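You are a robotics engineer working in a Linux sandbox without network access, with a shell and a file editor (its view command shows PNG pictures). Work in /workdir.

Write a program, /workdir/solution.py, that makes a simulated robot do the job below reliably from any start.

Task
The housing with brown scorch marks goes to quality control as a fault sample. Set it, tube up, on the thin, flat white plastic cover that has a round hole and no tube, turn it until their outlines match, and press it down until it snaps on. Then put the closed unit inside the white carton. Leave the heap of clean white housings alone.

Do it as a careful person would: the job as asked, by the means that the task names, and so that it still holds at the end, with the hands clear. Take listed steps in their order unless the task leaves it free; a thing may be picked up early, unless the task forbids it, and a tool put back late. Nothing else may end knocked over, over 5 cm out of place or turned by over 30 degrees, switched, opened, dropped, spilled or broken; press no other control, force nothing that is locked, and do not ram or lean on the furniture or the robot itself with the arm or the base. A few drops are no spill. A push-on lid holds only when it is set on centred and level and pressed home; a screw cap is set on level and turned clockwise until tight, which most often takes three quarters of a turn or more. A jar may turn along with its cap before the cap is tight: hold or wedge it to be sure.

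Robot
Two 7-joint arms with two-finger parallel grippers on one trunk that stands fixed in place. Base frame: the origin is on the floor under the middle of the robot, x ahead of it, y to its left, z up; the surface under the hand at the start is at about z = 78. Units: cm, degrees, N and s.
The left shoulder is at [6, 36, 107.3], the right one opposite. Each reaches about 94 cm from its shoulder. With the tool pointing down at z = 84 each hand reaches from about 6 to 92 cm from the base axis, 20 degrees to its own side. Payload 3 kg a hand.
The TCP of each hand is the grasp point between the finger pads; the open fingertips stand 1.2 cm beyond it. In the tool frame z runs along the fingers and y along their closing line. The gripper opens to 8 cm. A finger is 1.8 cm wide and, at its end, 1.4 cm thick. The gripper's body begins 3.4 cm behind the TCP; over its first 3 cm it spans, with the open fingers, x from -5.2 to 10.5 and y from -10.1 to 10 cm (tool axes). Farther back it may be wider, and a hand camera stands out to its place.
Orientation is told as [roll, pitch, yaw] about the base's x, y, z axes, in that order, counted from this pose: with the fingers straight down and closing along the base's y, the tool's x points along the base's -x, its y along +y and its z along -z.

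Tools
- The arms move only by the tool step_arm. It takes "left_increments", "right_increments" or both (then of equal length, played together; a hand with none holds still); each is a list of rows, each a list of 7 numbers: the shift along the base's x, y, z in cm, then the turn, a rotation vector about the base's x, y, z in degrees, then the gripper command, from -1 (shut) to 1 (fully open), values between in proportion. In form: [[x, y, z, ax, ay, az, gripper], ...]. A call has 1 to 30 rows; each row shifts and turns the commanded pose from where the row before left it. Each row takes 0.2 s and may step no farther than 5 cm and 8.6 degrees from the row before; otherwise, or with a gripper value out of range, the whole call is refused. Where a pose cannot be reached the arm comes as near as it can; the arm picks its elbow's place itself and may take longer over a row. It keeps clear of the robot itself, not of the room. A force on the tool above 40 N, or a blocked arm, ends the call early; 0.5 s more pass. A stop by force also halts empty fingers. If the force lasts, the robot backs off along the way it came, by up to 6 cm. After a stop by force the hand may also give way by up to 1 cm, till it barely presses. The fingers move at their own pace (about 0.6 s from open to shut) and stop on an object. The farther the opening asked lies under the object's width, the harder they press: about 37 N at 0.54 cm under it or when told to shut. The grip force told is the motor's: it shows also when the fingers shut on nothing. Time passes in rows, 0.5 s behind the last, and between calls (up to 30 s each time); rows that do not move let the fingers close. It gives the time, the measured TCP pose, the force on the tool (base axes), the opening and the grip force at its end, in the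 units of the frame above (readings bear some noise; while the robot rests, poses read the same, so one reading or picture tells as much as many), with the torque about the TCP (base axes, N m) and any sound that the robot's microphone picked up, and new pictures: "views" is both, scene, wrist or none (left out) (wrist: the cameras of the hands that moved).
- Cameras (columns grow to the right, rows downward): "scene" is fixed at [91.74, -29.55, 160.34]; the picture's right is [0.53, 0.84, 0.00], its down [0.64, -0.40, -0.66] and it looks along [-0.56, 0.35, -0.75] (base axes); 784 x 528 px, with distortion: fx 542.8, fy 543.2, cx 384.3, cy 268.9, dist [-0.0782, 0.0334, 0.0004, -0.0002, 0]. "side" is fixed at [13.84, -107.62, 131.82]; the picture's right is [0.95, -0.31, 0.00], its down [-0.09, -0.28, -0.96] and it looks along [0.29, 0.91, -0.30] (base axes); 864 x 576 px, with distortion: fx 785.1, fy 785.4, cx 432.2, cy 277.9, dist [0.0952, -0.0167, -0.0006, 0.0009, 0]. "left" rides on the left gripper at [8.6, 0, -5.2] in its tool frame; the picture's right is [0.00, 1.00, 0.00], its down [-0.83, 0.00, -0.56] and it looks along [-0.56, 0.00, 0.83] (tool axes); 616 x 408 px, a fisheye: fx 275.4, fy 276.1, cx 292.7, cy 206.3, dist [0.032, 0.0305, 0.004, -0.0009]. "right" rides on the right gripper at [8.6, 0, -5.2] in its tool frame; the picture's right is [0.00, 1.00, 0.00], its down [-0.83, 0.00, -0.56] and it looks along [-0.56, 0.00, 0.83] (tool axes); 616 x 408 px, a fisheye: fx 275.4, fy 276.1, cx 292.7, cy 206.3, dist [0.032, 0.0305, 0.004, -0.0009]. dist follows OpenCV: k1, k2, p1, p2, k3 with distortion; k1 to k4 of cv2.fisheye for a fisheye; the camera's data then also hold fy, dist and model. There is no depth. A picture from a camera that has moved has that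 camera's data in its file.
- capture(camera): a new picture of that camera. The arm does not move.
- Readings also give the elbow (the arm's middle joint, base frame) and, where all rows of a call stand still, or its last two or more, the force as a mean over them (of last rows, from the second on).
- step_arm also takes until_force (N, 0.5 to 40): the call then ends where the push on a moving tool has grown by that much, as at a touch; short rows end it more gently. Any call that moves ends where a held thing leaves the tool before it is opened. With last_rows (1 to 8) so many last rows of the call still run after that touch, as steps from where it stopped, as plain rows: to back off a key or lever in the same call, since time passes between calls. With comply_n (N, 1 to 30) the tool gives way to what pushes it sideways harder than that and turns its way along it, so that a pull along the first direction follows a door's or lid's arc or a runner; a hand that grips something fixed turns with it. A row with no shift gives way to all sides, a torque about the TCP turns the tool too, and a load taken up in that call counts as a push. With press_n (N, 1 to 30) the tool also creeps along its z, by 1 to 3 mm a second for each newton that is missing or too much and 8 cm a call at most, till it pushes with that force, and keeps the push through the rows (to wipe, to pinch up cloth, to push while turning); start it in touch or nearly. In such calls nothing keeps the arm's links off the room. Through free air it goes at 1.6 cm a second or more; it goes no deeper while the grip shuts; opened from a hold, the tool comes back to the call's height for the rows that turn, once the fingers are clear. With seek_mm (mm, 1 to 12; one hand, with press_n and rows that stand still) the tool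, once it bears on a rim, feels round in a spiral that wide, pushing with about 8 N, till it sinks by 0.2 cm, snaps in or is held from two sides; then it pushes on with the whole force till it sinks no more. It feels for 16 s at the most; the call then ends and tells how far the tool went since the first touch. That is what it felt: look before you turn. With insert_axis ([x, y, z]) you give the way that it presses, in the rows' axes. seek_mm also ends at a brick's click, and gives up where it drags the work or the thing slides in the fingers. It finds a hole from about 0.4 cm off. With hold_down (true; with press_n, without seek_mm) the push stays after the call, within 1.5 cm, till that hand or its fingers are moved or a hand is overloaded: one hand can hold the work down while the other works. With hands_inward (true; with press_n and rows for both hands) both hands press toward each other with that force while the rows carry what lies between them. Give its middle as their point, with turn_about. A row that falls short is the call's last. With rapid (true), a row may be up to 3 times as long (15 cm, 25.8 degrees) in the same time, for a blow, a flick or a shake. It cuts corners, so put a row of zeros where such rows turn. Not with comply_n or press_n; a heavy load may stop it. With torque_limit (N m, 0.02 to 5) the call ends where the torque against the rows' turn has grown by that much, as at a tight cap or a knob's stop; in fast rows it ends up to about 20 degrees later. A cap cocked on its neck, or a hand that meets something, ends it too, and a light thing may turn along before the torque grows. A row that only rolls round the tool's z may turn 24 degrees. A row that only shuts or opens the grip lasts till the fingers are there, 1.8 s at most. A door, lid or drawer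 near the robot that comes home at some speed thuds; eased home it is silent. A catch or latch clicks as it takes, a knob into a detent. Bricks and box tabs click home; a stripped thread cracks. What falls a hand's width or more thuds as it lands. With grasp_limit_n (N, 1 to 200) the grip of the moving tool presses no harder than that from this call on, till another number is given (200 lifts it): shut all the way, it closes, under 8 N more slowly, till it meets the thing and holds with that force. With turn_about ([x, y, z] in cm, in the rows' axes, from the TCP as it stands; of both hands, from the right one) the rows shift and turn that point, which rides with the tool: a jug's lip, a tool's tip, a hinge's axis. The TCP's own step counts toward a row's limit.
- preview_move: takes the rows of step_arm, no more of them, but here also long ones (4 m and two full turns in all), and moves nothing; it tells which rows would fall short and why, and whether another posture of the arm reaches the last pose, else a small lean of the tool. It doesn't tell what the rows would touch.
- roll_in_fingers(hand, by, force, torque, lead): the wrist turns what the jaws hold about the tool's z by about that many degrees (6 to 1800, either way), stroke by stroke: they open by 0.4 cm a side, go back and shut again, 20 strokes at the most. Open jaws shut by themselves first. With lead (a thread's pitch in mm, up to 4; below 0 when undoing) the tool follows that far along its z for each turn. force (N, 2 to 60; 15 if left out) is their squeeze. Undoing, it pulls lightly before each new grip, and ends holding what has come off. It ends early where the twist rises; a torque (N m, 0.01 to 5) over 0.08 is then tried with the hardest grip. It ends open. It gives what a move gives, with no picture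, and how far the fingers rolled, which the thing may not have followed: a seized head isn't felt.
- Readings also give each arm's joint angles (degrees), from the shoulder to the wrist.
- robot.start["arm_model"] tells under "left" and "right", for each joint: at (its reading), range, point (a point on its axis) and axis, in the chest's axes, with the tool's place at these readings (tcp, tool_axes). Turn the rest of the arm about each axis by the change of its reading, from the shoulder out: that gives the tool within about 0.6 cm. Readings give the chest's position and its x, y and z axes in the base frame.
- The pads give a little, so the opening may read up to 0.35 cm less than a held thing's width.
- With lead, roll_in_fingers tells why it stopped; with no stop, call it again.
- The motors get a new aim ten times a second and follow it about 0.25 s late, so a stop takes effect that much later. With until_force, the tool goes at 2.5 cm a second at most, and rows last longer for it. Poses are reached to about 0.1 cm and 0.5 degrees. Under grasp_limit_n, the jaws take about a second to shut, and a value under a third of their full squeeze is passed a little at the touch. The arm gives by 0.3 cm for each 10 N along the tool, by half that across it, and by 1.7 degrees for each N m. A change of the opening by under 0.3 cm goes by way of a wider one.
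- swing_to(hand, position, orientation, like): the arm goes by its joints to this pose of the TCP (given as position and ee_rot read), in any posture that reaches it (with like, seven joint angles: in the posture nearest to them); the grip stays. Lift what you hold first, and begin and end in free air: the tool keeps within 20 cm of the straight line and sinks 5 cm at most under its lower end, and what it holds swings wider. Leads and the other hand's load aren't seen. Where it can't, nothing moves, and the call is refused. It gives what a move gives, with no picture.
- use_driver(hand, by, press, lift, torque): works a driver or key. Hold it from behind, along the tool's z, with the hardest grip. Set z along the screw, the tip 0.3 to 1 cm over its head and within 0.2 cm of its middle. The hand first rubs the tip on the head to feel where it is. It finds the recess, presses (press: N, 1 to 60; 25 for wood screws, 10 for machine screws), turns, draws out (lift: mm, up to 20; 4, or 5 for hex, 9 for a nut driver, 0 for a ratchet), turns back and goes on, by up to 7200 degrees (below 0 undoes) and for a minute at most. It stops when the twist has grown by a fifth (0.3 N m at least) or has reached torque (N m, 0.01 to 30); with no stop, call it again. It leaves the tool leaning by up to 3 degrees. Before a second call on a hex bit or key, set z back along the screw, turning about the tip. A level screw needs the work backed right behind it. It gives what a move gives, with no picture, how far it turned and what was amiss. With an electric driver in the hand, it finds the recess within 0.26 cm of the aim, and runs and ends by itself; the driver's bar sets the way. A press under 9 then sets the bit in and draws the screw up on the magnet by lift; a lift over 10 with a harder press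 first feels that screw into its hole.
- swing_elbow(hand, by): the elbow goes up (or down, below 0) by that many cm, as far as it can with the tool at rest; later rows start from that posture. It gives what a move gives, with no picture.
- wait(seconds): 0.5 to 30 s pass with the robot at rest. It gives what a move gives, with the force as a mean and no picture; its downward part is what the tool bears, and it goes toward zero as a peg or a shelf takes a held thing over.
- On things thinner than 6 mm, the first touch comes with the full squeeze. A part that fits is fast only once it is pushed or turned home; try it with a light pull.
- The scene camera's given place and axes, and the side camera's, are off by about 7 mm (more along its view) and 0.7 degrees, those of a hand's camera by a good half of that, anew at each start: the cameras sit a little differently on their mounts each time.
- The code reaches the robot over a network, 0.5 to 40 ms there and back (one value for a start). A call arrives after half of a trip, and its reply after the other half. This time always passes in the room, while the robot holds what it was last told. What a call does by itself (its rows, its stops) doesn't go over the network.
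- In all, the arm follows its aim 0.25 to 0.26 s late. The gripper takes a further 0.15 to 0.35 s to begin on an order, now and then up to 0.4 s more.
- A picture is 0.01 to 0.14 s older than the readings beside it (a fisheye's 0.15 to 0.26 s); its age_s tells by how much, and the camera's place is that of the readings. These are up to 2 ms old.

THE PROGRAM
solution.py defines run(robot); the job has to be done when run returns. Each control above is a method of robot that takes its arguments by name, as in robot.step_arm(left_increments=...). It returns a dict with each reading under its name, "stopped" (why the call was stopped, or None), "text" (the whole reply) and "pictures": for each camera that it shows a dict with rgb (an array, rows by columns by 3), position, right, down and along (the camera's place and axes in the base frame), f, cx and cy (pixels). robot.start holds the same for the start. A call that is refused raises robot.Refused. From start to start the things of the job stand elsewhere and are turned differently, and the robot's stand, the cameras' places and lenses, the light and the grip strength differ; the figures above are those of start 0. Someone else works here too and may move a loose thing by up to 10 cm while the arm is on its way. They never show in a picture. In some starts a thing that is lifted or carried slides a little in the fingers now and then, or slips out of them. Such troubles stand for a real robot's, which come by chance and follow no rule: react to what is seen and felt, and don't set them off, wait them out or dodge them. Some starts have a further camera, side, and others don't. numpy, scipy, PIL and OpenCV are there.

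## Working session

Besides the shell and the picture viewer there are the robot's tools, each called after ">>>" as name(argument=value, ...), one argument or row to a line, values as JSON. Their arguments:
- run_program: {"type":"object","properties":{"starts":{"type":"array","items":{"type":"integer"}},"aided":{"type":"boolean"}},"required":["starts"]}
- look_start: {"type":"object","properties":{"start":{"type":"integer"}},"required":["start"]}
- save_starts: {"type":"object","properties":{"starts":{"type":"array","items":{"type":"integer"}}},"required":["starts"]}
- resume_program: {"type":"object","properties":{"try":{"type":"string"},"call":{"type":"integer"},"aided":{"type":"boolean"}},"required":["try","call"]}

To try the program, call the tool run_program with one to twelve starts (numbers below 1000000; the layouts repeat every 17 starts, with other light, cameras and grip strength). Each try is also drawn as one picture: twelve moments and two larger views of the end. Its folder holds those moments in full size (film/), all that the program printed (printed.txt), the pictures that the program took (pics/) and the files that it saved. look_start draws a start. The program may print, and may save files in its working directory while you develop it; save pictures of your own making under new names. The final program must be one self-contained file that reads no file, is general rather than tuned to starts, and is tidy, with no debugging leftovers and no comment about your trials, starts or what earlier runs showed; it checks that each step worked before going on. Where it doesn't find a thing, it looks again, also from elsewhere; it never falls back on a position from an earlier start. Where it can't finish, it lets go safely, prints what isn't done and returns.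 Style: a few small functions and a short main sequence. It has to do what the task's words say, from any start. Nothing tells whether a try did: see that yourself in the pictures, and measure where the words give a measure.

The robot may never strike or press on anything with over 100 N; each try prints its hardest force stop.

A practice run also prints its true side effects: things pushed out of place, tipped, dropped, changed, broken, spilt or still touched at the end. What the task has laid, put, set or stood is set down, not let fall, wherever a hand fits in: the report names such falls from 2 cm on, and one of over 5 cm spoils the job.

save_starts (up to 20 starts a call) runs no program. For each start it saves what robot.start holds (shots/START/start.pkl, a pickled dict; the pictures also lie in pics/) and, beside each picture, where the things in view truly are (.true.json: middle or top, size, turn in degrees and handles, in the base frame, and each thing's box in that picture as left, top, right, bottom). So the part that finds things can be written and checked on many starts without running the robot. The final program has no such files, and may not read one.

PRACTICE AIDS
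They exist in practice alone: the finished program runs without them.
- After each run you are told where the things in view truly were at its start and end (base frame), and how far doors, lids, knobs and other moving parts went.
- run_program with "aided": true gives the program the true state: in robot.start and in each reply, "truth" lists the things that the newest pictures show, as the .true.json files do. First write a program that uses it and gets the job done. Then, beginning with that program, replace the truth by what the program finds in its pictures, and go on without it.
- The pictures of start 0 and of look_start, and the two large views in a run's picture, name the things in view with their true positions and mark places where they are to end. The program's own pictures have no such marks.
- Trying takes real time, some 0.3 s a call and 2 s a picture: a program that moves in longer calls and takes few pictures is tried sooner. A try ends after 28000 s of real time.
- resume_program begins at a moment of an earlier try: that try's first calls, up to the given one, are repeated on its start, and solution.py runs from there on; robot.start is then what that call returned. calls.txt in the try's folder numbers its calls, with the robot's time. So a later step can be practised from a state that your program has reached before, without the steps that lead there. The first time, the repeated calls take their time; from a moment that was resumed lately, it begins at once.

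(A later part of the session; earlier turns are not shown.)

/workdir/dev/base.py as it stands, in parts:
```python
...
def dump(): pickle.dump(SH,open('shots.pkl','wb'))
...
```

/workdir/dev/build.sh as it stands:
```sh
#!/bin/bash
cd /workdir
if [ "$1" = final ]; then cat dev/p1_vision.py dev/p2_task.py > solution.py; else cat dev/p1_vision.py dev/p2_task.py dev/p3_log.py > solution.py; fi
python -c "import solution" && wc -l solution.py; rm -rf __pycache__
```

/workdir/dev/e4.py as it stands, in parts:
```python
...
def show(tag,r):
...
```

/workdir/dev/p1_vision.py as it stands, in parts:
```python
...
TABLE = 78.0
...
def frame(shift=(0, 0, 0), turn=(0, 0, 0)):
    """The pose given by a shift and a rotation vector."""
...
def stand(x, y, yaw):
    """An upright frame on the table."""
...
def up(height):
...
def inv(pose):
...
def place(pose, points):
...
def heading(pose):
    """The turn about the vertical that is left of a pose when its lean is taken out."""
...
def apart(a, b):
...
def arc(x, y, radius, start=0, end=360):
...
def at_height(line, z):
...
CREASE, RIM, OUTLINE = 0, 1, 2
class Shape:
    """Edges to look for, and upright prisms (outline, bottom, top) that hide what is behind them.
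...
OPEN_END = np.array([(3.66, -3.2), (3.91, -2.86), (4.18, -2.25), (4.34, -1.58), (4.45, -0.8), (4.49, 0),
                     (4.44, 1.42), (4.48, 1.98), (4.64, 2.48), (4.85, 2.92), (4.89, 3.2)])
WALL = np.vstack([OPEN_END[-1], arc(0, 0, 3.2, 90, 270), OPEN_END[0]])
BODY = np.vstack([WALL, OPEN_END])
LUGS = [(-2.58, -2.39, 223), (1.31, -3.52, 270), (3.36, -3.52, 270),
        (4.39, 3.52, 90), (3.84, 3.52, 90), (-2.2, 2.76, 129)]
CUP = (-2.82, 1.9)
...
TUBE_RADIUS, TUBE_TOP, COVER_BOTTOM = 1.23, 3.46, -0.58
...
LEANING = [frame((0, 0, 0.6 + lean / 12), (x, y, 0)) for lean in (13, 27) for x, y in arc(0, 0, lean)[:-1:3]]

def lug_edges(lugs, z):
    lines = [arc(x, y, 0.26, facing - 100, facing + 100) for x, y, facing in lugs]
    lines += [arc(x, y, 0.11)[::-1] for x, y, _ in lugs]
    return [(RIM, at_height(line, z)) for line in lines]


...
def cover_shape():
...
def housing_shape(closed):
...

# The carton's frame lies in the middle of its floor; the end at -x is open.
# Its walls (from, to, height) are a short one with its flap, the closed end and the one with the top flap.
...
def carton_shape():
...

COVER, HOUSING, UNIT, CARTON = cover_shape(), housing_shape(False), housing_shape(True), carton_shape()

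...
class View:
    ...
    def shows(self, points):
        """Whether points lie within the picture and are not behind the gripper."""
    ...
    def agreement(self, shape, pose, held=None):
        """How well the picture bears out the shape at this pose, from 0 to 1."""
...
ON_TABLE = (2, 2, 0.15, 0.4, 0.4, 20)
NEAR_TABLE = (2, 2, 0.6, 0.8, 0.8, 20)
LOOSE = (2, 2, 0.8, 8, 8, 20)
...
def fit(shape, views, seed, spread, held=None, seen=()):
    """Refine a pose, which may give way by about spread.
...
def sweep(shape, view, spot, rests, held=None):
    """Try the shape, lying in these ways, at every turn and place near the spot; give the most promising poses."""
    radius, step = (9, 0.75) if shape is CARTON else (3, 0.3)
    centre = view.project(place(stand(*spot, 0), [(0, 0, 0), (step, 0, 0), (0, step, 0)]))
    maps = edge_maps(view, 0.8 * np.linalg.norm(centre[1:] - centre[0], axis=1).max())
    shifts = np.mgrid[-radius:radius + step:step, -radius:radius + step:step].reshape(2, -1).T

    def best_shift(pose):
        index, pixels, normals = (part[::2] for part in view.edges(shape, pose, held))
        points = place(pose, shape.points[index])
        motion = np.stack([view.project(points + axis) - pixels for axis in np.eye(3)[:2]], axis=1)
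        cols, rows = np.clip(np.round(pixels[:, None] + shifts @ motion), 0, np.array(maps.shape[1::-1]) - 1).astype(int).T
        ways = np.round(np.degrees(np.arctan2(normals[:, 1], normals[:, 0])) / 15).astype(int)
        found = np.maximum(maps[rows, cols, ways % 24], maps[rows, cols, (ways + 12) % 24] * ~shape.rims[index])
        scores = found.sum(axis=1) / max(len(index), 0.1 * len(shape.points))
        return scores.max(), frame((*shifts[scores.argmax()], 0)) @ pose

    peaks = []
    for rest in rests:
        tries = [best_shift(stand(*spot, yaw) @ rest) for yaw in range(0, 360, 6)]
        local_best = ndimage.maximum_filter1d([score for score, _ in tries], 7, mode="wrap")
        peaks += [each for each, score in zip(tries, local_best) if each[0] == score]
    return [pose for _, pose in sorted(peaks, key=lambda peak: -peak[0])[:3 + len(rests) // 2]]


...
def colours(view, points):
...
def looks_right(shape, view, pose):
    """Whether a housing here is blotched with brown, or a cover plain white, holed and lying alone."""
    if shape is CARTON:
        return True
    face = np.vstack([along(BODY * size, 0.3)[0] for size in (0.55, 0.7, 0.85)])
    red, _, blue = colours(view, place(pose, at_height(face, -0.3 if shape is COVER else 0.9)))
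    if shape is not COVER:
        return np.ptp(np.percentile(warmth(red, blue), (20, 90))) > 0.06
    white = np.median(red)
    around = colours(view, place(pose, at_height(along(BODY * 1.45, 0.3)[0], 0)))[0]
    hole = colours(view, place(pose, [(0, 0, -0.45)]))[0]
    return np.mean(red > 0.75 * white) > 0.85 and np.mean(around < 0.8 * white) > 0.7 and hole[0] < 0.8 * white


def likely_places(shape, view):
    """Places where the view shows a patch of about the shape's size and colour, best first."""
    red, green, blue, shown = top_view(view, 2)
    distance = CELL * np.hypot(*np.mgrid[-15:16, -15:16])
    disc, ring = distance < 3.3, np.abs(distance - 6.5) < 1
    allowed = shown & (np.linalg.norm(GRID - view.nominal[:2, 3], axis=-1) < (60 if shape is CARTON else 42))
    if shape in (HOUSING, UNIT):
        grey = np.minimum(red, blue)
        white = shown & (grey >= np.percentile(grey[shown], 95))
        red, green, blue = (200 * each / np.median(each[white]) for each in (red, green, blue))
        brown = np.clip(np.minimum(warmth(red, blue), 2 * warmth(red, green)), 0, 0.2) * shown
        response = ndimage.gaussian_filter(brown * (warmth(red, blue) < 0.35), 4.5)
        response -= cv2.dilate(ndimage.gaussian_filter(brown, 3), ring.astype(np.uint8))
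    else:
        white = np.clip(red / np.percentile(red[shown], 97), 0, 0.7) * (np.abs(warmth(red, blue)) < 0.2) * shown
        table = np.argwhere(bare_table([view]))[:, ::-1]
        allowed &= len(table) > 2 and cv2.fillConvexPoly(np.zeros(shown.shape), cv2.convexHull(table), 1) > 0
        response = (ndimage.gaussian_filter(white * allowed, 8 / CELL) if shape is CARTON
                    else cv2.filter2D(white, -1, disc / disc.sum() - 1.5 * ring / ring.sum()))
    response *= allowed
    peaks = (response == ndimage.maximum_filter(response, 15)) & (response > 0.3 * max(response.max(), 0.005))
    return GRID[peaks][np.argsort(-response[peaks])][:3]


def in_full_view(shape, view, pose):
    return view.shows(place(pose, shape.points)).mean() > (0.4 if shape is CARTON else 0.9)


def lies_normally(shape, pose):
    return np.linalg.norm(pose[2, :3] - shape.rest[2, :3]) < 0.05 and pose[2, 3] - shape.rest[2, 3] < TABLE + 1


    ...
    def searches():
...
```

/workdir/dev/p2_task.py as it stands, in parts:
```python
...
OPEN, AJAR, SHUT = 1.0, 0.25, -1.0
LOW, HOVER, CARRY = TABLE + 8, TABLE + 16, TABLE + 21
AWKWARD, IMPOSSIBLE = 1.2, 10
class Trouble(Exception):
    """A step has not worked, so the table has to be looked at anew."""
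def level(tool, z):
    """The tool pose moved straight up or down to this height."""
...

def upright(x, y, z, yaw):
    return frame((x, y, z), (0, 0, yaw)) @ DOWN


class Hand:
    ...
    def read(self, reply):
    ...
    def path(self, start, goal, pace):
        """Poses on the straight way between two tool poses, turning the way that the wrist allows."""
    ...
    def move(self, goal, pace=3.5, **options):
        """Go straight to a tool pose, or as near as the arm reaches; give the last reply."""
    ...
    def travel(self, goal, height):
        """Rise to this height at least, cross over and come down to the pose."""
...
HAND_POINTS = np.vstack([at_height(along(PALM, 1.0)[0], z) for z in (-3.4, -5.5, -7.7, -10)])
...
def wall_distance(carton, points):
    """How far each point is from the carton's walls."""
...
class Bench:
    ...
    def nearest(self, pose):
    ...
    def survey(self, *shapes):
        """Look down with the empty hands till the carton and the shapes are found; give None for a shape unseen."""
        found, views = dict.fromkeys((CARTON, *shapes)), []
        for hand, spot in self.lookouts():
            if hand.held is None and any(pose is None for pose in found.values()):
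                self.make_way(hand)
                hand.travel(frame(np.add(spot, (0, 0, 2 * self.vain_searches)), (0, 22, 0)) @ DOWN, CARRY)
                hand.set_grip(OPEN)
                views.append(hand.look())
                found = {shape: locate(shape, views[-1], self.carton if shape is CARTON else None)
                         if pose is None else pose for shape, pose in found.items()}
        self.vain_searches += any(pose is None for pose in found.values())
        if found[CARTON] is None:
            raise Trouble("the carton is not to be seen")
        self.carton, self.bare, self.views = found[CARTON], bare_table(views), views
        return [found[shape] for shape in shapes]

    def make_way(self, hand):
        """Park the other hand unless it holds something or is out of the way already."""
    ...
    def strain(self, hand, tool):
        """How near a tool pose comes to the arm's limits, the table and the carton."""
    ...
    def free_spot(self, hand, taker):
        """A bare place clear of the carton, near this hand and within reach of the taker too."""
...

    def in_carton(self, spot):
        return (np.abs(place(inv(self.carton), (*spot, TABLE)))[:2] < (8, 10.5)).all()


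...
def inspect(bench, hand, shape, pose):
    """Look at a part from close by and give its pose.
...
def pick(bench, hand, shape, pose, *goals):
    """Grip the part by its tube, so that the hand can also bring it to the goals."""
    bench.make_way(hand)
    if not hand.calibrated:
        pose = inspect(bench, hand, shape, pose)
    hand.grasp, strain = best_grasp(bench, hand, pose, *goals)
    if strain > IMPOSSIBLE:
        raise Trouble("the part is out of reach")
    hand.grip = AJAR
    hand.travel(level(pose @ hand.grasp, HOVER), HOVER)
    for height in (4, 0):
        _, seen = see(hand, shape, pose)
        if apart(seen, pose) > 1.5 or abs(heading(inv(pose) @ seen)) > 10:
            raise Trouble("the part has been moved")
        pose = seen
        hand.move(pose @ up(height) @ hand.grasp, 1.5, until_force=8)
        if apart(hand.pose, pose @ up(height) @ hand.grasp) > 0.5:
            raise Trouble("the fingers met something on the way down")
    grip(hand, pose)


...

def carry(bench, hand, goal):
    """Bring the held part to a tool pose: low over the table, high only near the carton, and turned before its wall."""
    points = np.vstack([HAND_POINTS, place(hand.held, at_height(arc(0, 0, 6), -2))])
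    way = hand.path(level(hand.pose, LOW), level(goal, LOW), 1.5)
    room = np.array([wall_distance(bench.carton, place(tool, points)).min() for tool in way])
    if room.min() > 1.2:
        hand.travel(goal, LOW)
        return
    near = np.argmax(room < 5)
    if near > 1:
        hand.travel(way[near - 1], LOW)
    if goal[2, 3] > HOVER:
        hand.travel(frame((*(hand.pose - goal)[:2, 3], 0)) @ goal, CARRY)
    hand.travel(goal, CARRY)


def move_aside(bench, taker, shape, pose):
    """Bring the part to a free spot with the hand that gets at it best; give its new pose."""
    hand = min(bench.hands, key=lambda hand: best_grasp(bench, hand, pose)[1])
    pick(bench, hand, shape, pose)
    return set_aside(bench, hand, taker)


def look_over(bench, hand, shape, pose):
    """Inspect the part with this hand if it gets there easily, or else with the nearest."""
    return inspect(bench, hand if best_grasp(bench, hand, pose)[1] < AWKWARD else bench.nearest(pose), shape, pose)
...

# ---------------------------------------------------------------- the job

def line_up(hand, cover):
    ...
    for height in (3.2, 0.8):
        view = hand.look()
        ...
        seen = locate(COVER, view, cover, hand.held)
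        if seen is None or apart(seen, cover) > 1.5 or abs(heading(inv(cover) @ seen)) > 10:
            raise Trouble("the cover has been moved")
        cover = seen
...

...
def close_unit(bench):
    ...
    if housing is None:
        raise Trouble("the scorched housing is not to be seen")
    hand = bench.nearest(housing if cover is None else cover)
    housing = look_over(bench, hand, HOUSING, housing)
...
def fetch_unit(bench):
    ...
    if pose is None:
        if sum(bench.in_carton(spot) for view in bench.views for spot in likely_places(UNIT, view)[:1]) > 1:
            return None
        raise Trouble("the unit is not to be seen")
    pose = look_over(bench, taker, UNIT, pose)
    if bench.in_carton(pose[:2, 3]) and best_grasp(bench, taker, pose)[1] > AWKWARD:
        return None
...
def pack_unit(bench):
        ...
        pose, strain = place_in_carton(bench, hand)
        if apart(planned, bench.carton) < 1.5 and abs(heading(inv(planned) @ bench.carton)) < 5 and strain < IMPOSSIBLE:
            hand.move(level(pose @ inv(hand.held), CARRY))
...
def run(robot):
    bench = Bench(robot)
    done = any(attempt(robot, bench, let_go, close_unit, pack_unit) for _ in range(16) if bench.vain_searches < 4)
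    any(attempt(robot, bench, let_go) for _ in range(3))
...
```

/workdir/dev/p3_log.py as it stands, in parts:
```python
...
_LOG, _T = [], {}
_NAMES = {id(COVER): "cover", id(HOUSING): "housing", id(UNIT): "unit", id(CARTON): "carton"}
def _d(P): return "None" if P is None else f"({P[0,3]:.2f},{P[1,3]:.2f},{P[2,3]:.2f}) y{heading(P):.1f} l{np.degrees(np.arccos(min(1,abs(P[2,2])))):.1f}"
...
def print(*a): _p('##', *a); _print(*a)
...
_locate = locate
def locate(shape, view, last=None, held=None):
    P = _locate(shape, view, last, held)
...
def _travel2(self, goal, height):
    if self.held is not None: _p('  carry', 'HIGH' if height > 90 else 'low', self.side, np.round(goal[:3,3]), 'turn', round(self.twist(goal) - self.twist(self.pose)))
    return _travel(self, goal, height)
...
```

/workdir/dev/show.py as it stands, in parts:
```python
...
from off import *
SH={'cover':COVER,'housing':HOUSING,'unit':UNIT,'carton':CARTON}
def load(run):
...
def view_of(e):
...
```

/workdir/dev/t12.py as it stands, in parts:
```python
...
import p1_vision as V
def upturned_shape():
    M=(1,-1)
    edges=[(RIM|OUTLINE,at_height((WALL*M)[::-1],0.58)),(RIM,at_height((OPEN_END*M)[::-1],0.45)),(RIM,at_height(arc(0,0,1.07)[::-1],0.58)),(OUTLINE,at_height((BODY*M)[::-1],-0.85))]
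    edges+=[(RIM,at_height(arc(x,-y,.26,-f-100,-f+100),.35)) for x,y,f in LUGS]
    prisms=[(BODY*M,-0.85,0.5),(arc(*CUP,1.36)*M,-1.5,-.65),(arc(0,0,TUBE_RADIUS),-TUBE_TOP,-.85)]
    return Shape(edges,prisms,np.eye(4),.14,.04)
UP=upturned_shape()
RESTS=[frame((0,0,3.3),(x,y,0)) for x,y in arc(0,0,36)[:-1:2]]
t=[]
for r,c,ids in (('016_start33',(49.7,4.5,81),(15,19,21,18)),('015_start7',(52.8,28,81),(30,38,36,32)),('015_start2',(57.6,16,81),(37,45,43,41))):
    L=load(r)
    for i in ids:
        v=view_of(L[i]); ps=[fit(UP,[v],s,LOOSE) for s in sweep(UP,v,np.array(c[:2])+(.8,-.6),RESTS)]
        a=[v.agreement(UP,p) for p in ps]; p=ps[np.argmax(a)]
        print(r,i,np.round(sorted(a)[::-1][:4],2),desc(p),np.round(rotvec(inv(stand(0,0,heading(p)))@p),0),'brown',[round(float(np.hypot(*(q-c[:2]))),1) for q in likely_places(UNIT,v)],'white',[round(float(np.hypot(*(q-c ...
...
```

View /tmp/a.png

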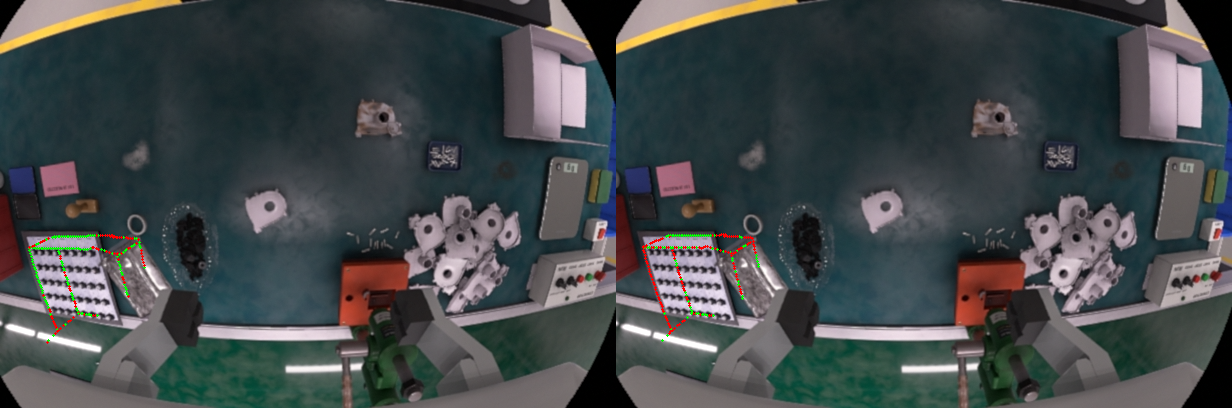

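```bash
cd /workdir && cat > dev/t15.py <<'E'
import sys,re,glob,os; sys.path.insert(0,'/workdir/dev')
from show import *
from multiprocessing import Pool
TRUE={0:(50.3,16.2,-9),2:(53,33,9),3:(59.8,22.2,-90),4:(51.9,18.1,167),5:(52.1,21.7,1),6:(48.7,44.1,-53),7:(48.3,24.2,15),8:(54.8,29.4,36),9:(37.7,26.1,-56),10:(49.3,23.4,-48),11:(71.2,21.2,-176),12:(63.4,14.3,-9),13:(37.5,36.9,-89),14:(47.5,38.7,-30),15:(55.4,19.5,-100),16:(56,2.6,5)}
def job(d):
    r=os.path.basename(d); s=int(r.split('start')[1])%17; out=[]; used=[]
    if s not in TRUE or not os.path.exists(d+'/log.pkl'): return out
    for i,e in enumerate(load(r)):
        if e['pose'][0][2]<105 or any(np.linalg.norm(e['pose'][0]-u)<7 for u in used) or len(used)>3: continue
        used.append(e['pose'][0]); v=view_of(e)
        for spot in likely_places(CARTON,v):
            ps=[fit(CARTON,[v],q,NEAR_TABLE) for q in sweep(CARTON,v,spot,[np.eye(4)])]
            for p in ps:
                a=v.agreement(CARTON,p)
                if a<.4: continue
                ok=apart(p,stand(*TRUE[s]))<2.5 and abs(heading(inv(stand(*TRUE[s]))@p))<6
                pts=place(p,at_height(np.mgrid[-9:9.1:.75,-10.5:10.6:.75].reshape(2,-1).T,.2)); sh=v.shows(pts)
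                red,green,blue=colours(v,pts[sh]) if sh.any() else [np.ones(1)]*3
                out.append((r,i,ok,round(a,2),round(v.shows(place(p,CARTON.points)).mean(),2),round(np.mean((red>.92*green)&(red>.5*np.median(red))),2),round(apart(p,stand(*TRUE[s])),1),round(heading(inv(stand(*TRUE[s]))@p))))
    return out
if __name__=='__main__':
    R=sum(Pool(2).map(job,sorted(glob.glob('runs/01[14567]*'))),[]); pickle.dump(R,open('/tmp/cartons.pkl','wb'))
    T=np.array([x[3:6] for x in R if x[2]]); print('true',len(T),np.percentile(T,(0,2,10,50),axis=0).T)
    for x in sorted([x for x in R if not x[2] and x[3]>.46],key=lambda x:-x[3])[:30]: print(x[0],x[1],*x[3:])
    print('weak true',[(x[0],x[1],*map(float,x[3:6])) for x in R if x[2] and (x[3]<.58 or x[5]<.85)])
E
time OMP_NUM_THREADS=1 python dev/t15.py
```

```text
true 84 [[0.63   0.6532 0.69   0.74  ]
 [0.76   0.77   0.826  1.    ]
 [0.76   0.8492 0.953  0.99  ]]
015_start4 8 0.77 0.15 0.99 98.5 42
015_start4 8 0.77 0.16 1.0 97.0 -47
015_start4 8 0.69 0.17 0.99 98.5 -137
015_start11 3 0.67 0.14 0.96 47.4 86
015_start7 8 0.67 0.2 0.98 98.6 -166
015_start7 8 0.66 0.18 0.98 97.2 104
015_start11 3 0.65 0.14 0.96 47.7 -4
011_start11 3 0.64 0.14 0.97 47.7 -4
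011_start11 3 0.64 0.14 0.97 47.5 86
017_start11 3 0.64 0.13 0.96 47.4 86
017_start11 3 0.62 0.13 0.96 47.7 -4
015_start4 9 0.58 0.51 0.92 48.4 103
017_start11 3 0.57 0.18 0.96 47.4 -94
011_start11 3 0.56 0.18 0.97 47.4 -94
015_start0 8 0.56 0.73 1.0 3.1 -90
015_start11 3 0.56 0.19 0.96 47.4 -94
016_start24 9 0.56 1.0 0.98 4.0 -90
016_start26 9 0.56 0.89 0.97 3.0 -90
016_start28 3 0.56 0.2 0.94 47.7 -94
017_start13 0 0.56 0.7 0.81 120.9 2
016_start26 9 0.55 0.84 0.98 2.7 90
016_start28 3 0.55 0.72 1.0 2.0 -90
011_start13 18 0.54 0.85 0.98 2.4 90
016_start23 1 0.54 0.65 0.79 56.7 -128
016_start28 3 0.54 0.21 0.94 47.7 86
011_start11 3 0.53 0.79 0.96 0.4 -180
015_start11 3 0.53 0.79 0.97 0.4 180
015_start3 0 0.53 1.0 0.91 2.2 -179
016_start28 3 0.53 0.2 0.94 47.9 -4
016_start31 0 0.53 0.89 0.93 2.1 -91
weak true [('011_start15', 0, 0.83, 1.0, 0.76), ('016_start32', 0, 0.8, 1.0, 0.77)]
real	2m41.595s
user	4m58.615s
sys	0m10.399s
```

```bash
cd /workdir && python - <<'E'
s=open('dev/p1_vision.py').read()
def rep(old,new):
    global s
    assert s.count(old)==1,old
    s=s.replace(old,new)
def between(a,b,new):
    global s
    i=s.index(a); j=s.index(b,i) if b else len(s); s=s[:i]+new+s[j:]
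rep('''

def lug_edges''','''OVERTURNED = [frame((0, 0, 3.3), (x, y, 0)) for x, y in [(0, 0), *arc(0, 0, 44)[:-1:3]]]


def lug_edges''')
rep('''# The carton's frame lies''','''def upturned_shape():
    """The housing or the unit after a half turn about x."""
    def turned(line):
        return line[::-1] * (1, -1)

    edges = [(RIM | OUTLINE, at_height(turned(WALL), 0.5)), (RIM, at_height(turned(OPEN_END), 0.4)),
             (RIM, at_height(arc(0, 0, 1.07)[::-1], 0.5)), (OUTLINE, at_height(turned(BODY), -0.85)),
             (OUTLINE, at_height(turned(arc(*CUP, 1.36)), -1.1))]
    edges += [(RIM, at_height(turned(arc(x, y, 0.26, facing - 100, facing + 100)), 0.3)) for x, y, facing in LUGS]
    prisms = [(turned(BODY), -0.85, 0.42), (turned(arc(*CUP, 1.36)), -1.5, -0.65), (arc(0, 0, TUBE_RADIUS), -TUBE_TOP, 0)]
    return Shape(edges, prisms, OVERTURNED[0], 0.14, 0.04)


# The carton's frame lies''')
rep('''COVER, HOUSING, UNIT, CARTON = cover_shape(), housing_shape(False), housing_shape(True), carton_shape()''',
'''COVER, HOUSING, UNIT = cover_shape(), housing_shape(False), housing_shape(True)
UPTURNED, CARTON = upturned_shape(), carton_shape()''')
rep("radius, step = (9, 0.75) if shape is CARTON else (3, 0.3)","radius, step = {CARTON: (9, 0.75), UPTURNED: (4.4, 0.4)}.get(shape, (3, 0.3))")
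rep('''    if shape is CARTON:
        return True
''','''    if shape in (CARTON, UPTURNED):
        return True
''')
rep('''    if shape in (HOUSING, UNIT):
        grey''','''    if shape not in (COVER, CARTON):
        grey''')
between('def in_full_view','def lies_normally','''def unmoved(before, now):
    return before is not None and apart(before, now) < 1.5 and abs(heading(inv(before) @ now)) < 10


''')
between('def locate(',None,'''def searches(shape, view, last, held):
    """Seeds to fit from, how far they may give way, and whether they lie where the shape was last seen."""
    tight = ON_TABLE if view.hand.calibrated else NEAR_TABLE
    if last is not None:
        base = stand(*last[:2, 3], heading(last))
        rest, spread = (shape.rest, tight) if lies_normally(shape, last) else (inv(base) @ last, LOOSE)
        yield [base @ rest] + sweep(shape, view, last[:2, 3], [rest], held), spread, True
    spots = likely_places(shape, view)
    if shape is not UPTURNED:
        yield [seed for spot in spots for seed in sweep(shape, view, spot, [shape.rest], held)], tight, False
    if shape not in (COVER, CARTON) and len(spots):
        yield sweep(shape, view, spots[0], OVERTURNED if shape is UPTURNED else LEANING), LOOSE, False


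def locate(shape, view, last=None, held=None):
    """The pose of the shape in this view, or None. Less proof is asked of a thing that has stayed in its place."""
    proof = {COVER: (0.63, 0.57), CARTON: (0.6, 0.42), UPTURNED: (0.56, 0.5)}.get(shape, (0.48, 0.42))
    found, best, proven = None, 0, False
    for seeds, spread, known in searches(shape, view, last, held):
        least_shown = 0.35 if known else 0.7 if shape is CARTON else 0.9
        for pose in (fit(shape, [view], seed, spread, held) for seed in seeds):
            score = view.agreement(shape, pose, held)
            if (score > best and view.shows(place(pose, shape.points)).mean() > least_shown
                    and (known or looks_right(shape, view, pose))):
                found, best, proven = pose, score, score > proof[bool(unmoved(last, pose))]
        if proven and (best > 0.62 or apart(view.nominal, found) > 30):
            break
    return found if proven else None
''')
open('dev/p1_vision.py','w').write(s)

s=open('dev/p2_task.py').read()
rep("if apart(seen, pose) > 1.5 or abs(heading(inv(pose) @ seen)) > 10:","if not unmoved(pose, seen):")
rep("if seen is None or apart(seen, cover) > 1.5 or abs(heading(inv(cover) @ seen)) > 10:","if not unmoved(seen, cover):")
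rep("if apart(planned, bench.carton) < 1.5 and abs(heading(inv(planned) @ bench.carton)) < 5 and strain < IMPOSSIBLE:","if unmoved(planned, bench.carton) and strain < IMPOSSIBLE:")
between('def carry(','def move_aside','''def carry(bench, hand, goal):
    """Bring the held part to a tool pose, no higher over the table than the carton makes necessary."""
    start, points = hand.pose, np.vstack([HAND_POINTS, place(hand.held, UNIT.points[::8] - (0, 0, 2.5))])

    def room(height, *stops):
        way = [tool for a, b in zip(stops, stops[1:]) for tool in hand.path(level(a, height), level(b, height), 1.5)]
        return way, np.array([wall_distance(bench.carton, place(tool, points)).min() for tool in way])

    if start[2, 3] > HOVER:
        return hand.travel(goal, CARRY)
    for via in (start, shifted(start, bench.free_spot(hand, hand))):
        if room(LOW, start, via, goal)[1].min() > 1:
            hand.travel(level(via, LOW), LOW)
            return hand.travel(goal, LOW)
    way, distances = room(LOW, start, goal)
    rise = way[max(np.argmax(distances < 5) - 1, 0)]
    turned = shifted(goal, rise[:2, 3]) if goal[2, 3] > HOVER else rise
    height = HOVER if room(HOVER, rise, turned, goal)[1].min() > 1 else CARRY
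    hand.travel(rise, LOW)
    hand.travel(level(turned, height), height)
    hand.travel(level(goal, height), height)
    hand.move(goal)


''')
rep('''def upright(x''','''def shifted(tool, spot):
    """The tool pose moved sideways to this spot."""
    return frame((*(spot - tool[:2, 3]), 0)) @ tool


def upright(x''')
rep('''# ---------------------------------------------------------------- the job
''','''def tip_over(bench, pose):
    """With shut fingers, swing the raised edge of an upturned part over its lower edge, so that it lands tube up."""
    pose = inspect(bench, bench.nearest(pose), UPTURNED, pose)
    downhill = stand(*pose[:2, 3], np.degrees(np.arctan2(pose[1, 2], pose[0, 2])))
    x, _, z = place(inv(downhill) @ pose, UPTURNED.points).T
    pivot, edge = x[z.argmin()], x.argmin()
    swing = [place(frame((pivot - 1.2, 0, 0), (0, angle, 0)), (x[edge] - pivot, 0, z[edge])) for angle in range(-15, 76, 10)]
    options = [(hand, [downhill @ upright(*spot, yaw) for spot in swing]) for hand in bench.hands for yaw in range(0, 360, 30)]
    strains = [max(bench.strain(hand, tool) for tool in tools) + (not hand.calibrated) for hand, tools in options]
    if min(strains) > IMPOSSIBLE:
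        raise Trouble("the part lies upside down where no hand gets at it")
    hand, tools = options[np.argmin(strains)]
    bench.make_way(hand)
    hand.grip = SHUT
    hand.travel(level(tools[0], HOVER), HOVER)
    for tool in tools:
        if hand.move(tool, 1.5, until_force=8)["stopped"]:
            break
    hand.move(level(hand.pose, CARRY))


def find_upturned(bench):
    """The pose of the scorched part if the last survey shows it upside down."""
    for view in bench.views:
        pose = locate(UPTURNED, view)
        if pose is not None:
            return pose
    raise Trouble("the scorched housing is not to be seen")


# ---------------------------------------------------------------- the job
''')
rep('''        raise Trouble("the scorched housing is not to be seen")
    hand = bench''','''        tip_over(bench, find_upturned(bench))
        raise Trouble("the housing lay upside down")
    hand = bench''')
between("        if sum(bench.in_carton(spot)","    pose = look_over(bench, taker",'''        pose = find_upturned(bench)
        if bench.in_carton(pose):
            return None
        tip_over(bench, pose)
        raise Trouble("the unit lay upside down")
''')
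rep("bench.in_carton(pose[:2, 3])","bench.in_carton(pose)")
rep('''    def in_carton(self, spot):
        return (np.abs(place(inv(self.carton), (*spot, TABLE)))[:2] < (8, 10.5)).all()''','''    def in_carton(self, pose):
        return (np.abs(inv(self.carton) @ pose)[:3, 3] < (8, 10.5, 6)).all()''')
rep("bench.vain_searches < 4","bench.vain_searches < 6")
rep("2 * self.vain_searches","1.5 * self.vain_searches")
open('dev/p2_task.py','w').write(s)
s=open('dev/p3_log.py').read()
s=s.replace('id(CARTON): "carton"}','id(CARTON): "carton", id(UPTURNED): "upturned"}').replace("'HIGH' if height > 90 else 'low'","height - TABLE")
open('dev/p3_log.py','w').write(s)
s=open('dev/show.py').read().replace("'carton':CARTON}","'carton':CARTON,'upturned':UPTURNED}"); open('dev/show.py','w').write(s)
E
dev/build.sh; cat > dev/t16.py <<'E'
import sys,re,glob,os; sys.path.insert(0,'/workdir/dev')
from show import *
from multiprocessing import Pool
def job(a):
    r,c,ids=a; L=load(r); out=[]
    for i in ids:
        v=view_of(L[i]); p=locate(UPTURNED,v)
        out.append('-' if p is None else f'{v.agreement(UPTURNED,p):.2f}/{np.hypot(*(p[:2,3]-c)):.0f}cm/l{np.degrees(np.arccos(p[2,2])):.0f}/d{np.degrees(np.arctan2(p[1,2],p[0,2])):.0f}')
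    return r+' '+' '.join(out)
if __name__=='__main__':
    for l in Pool(2).map(job,(('016_start33',(51,4.4),range(13,24)),('015_start7',(53.2,27.6),range(28,39)),('015_start2',(58,15.8),range(35,46)),('017_start16',(72,-44),range(21,32)))): print(l)
    sh=[]
    for d in sorted(glob.glob('runs/01[01456]*')):
        for e in load(os.path.basename(d)):
            for n,p,l in e['fits']:
                if n in('carton','cover') and e['held'] is not None and p is not None: sh.append((n,view_of(e).shows(place(p,SH[n].points)).mean()))
    print({n:np.percentile([x for m,x in sh if m==n],(0,10,50)).round(2) for n in('carton','cover')})
E
time OMP_NUM_THREADS=1 python dev/t16.py
```

```text
1040 solution.py
016_start33 0.61/0cm/l51/d169 0.63/1cm/l50/d177 0.62/0cm/l48/d174 - - 0.68/0cm/l51/d176 0.58/0cm/l48/d171 0.60/0cm/l48/d165 0.61/1cm/l46/d172 - -
015_start7 - 0.74/0cm/l46/d65 0.76/0cm/l45/d67 - - 0.63/1cm/l45/d72 0.70/0cm/l50/d70 - 0.75/0cm/l45/d67 0.58/102cm/l54/d33 0.59/46cm/l49/d91
015_start2 0.76/0cm/l44/d39 - - - - 0.74/0cm/l46/d49 - - 0.76/0cm/l44/d39 - 0.78/56cm/l52/d90
017_start16 - - - 0.73/0cm/l43/d-16 - - 0.56/71cm/l54/d-177 - - - -
{'carton': array([0.64, 0.66, 0.75]), 'cover': array([0.92, 1.  , 1.  ])}
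real	2m16.259s
user	4m19.431s
sys	0m3.526s
```

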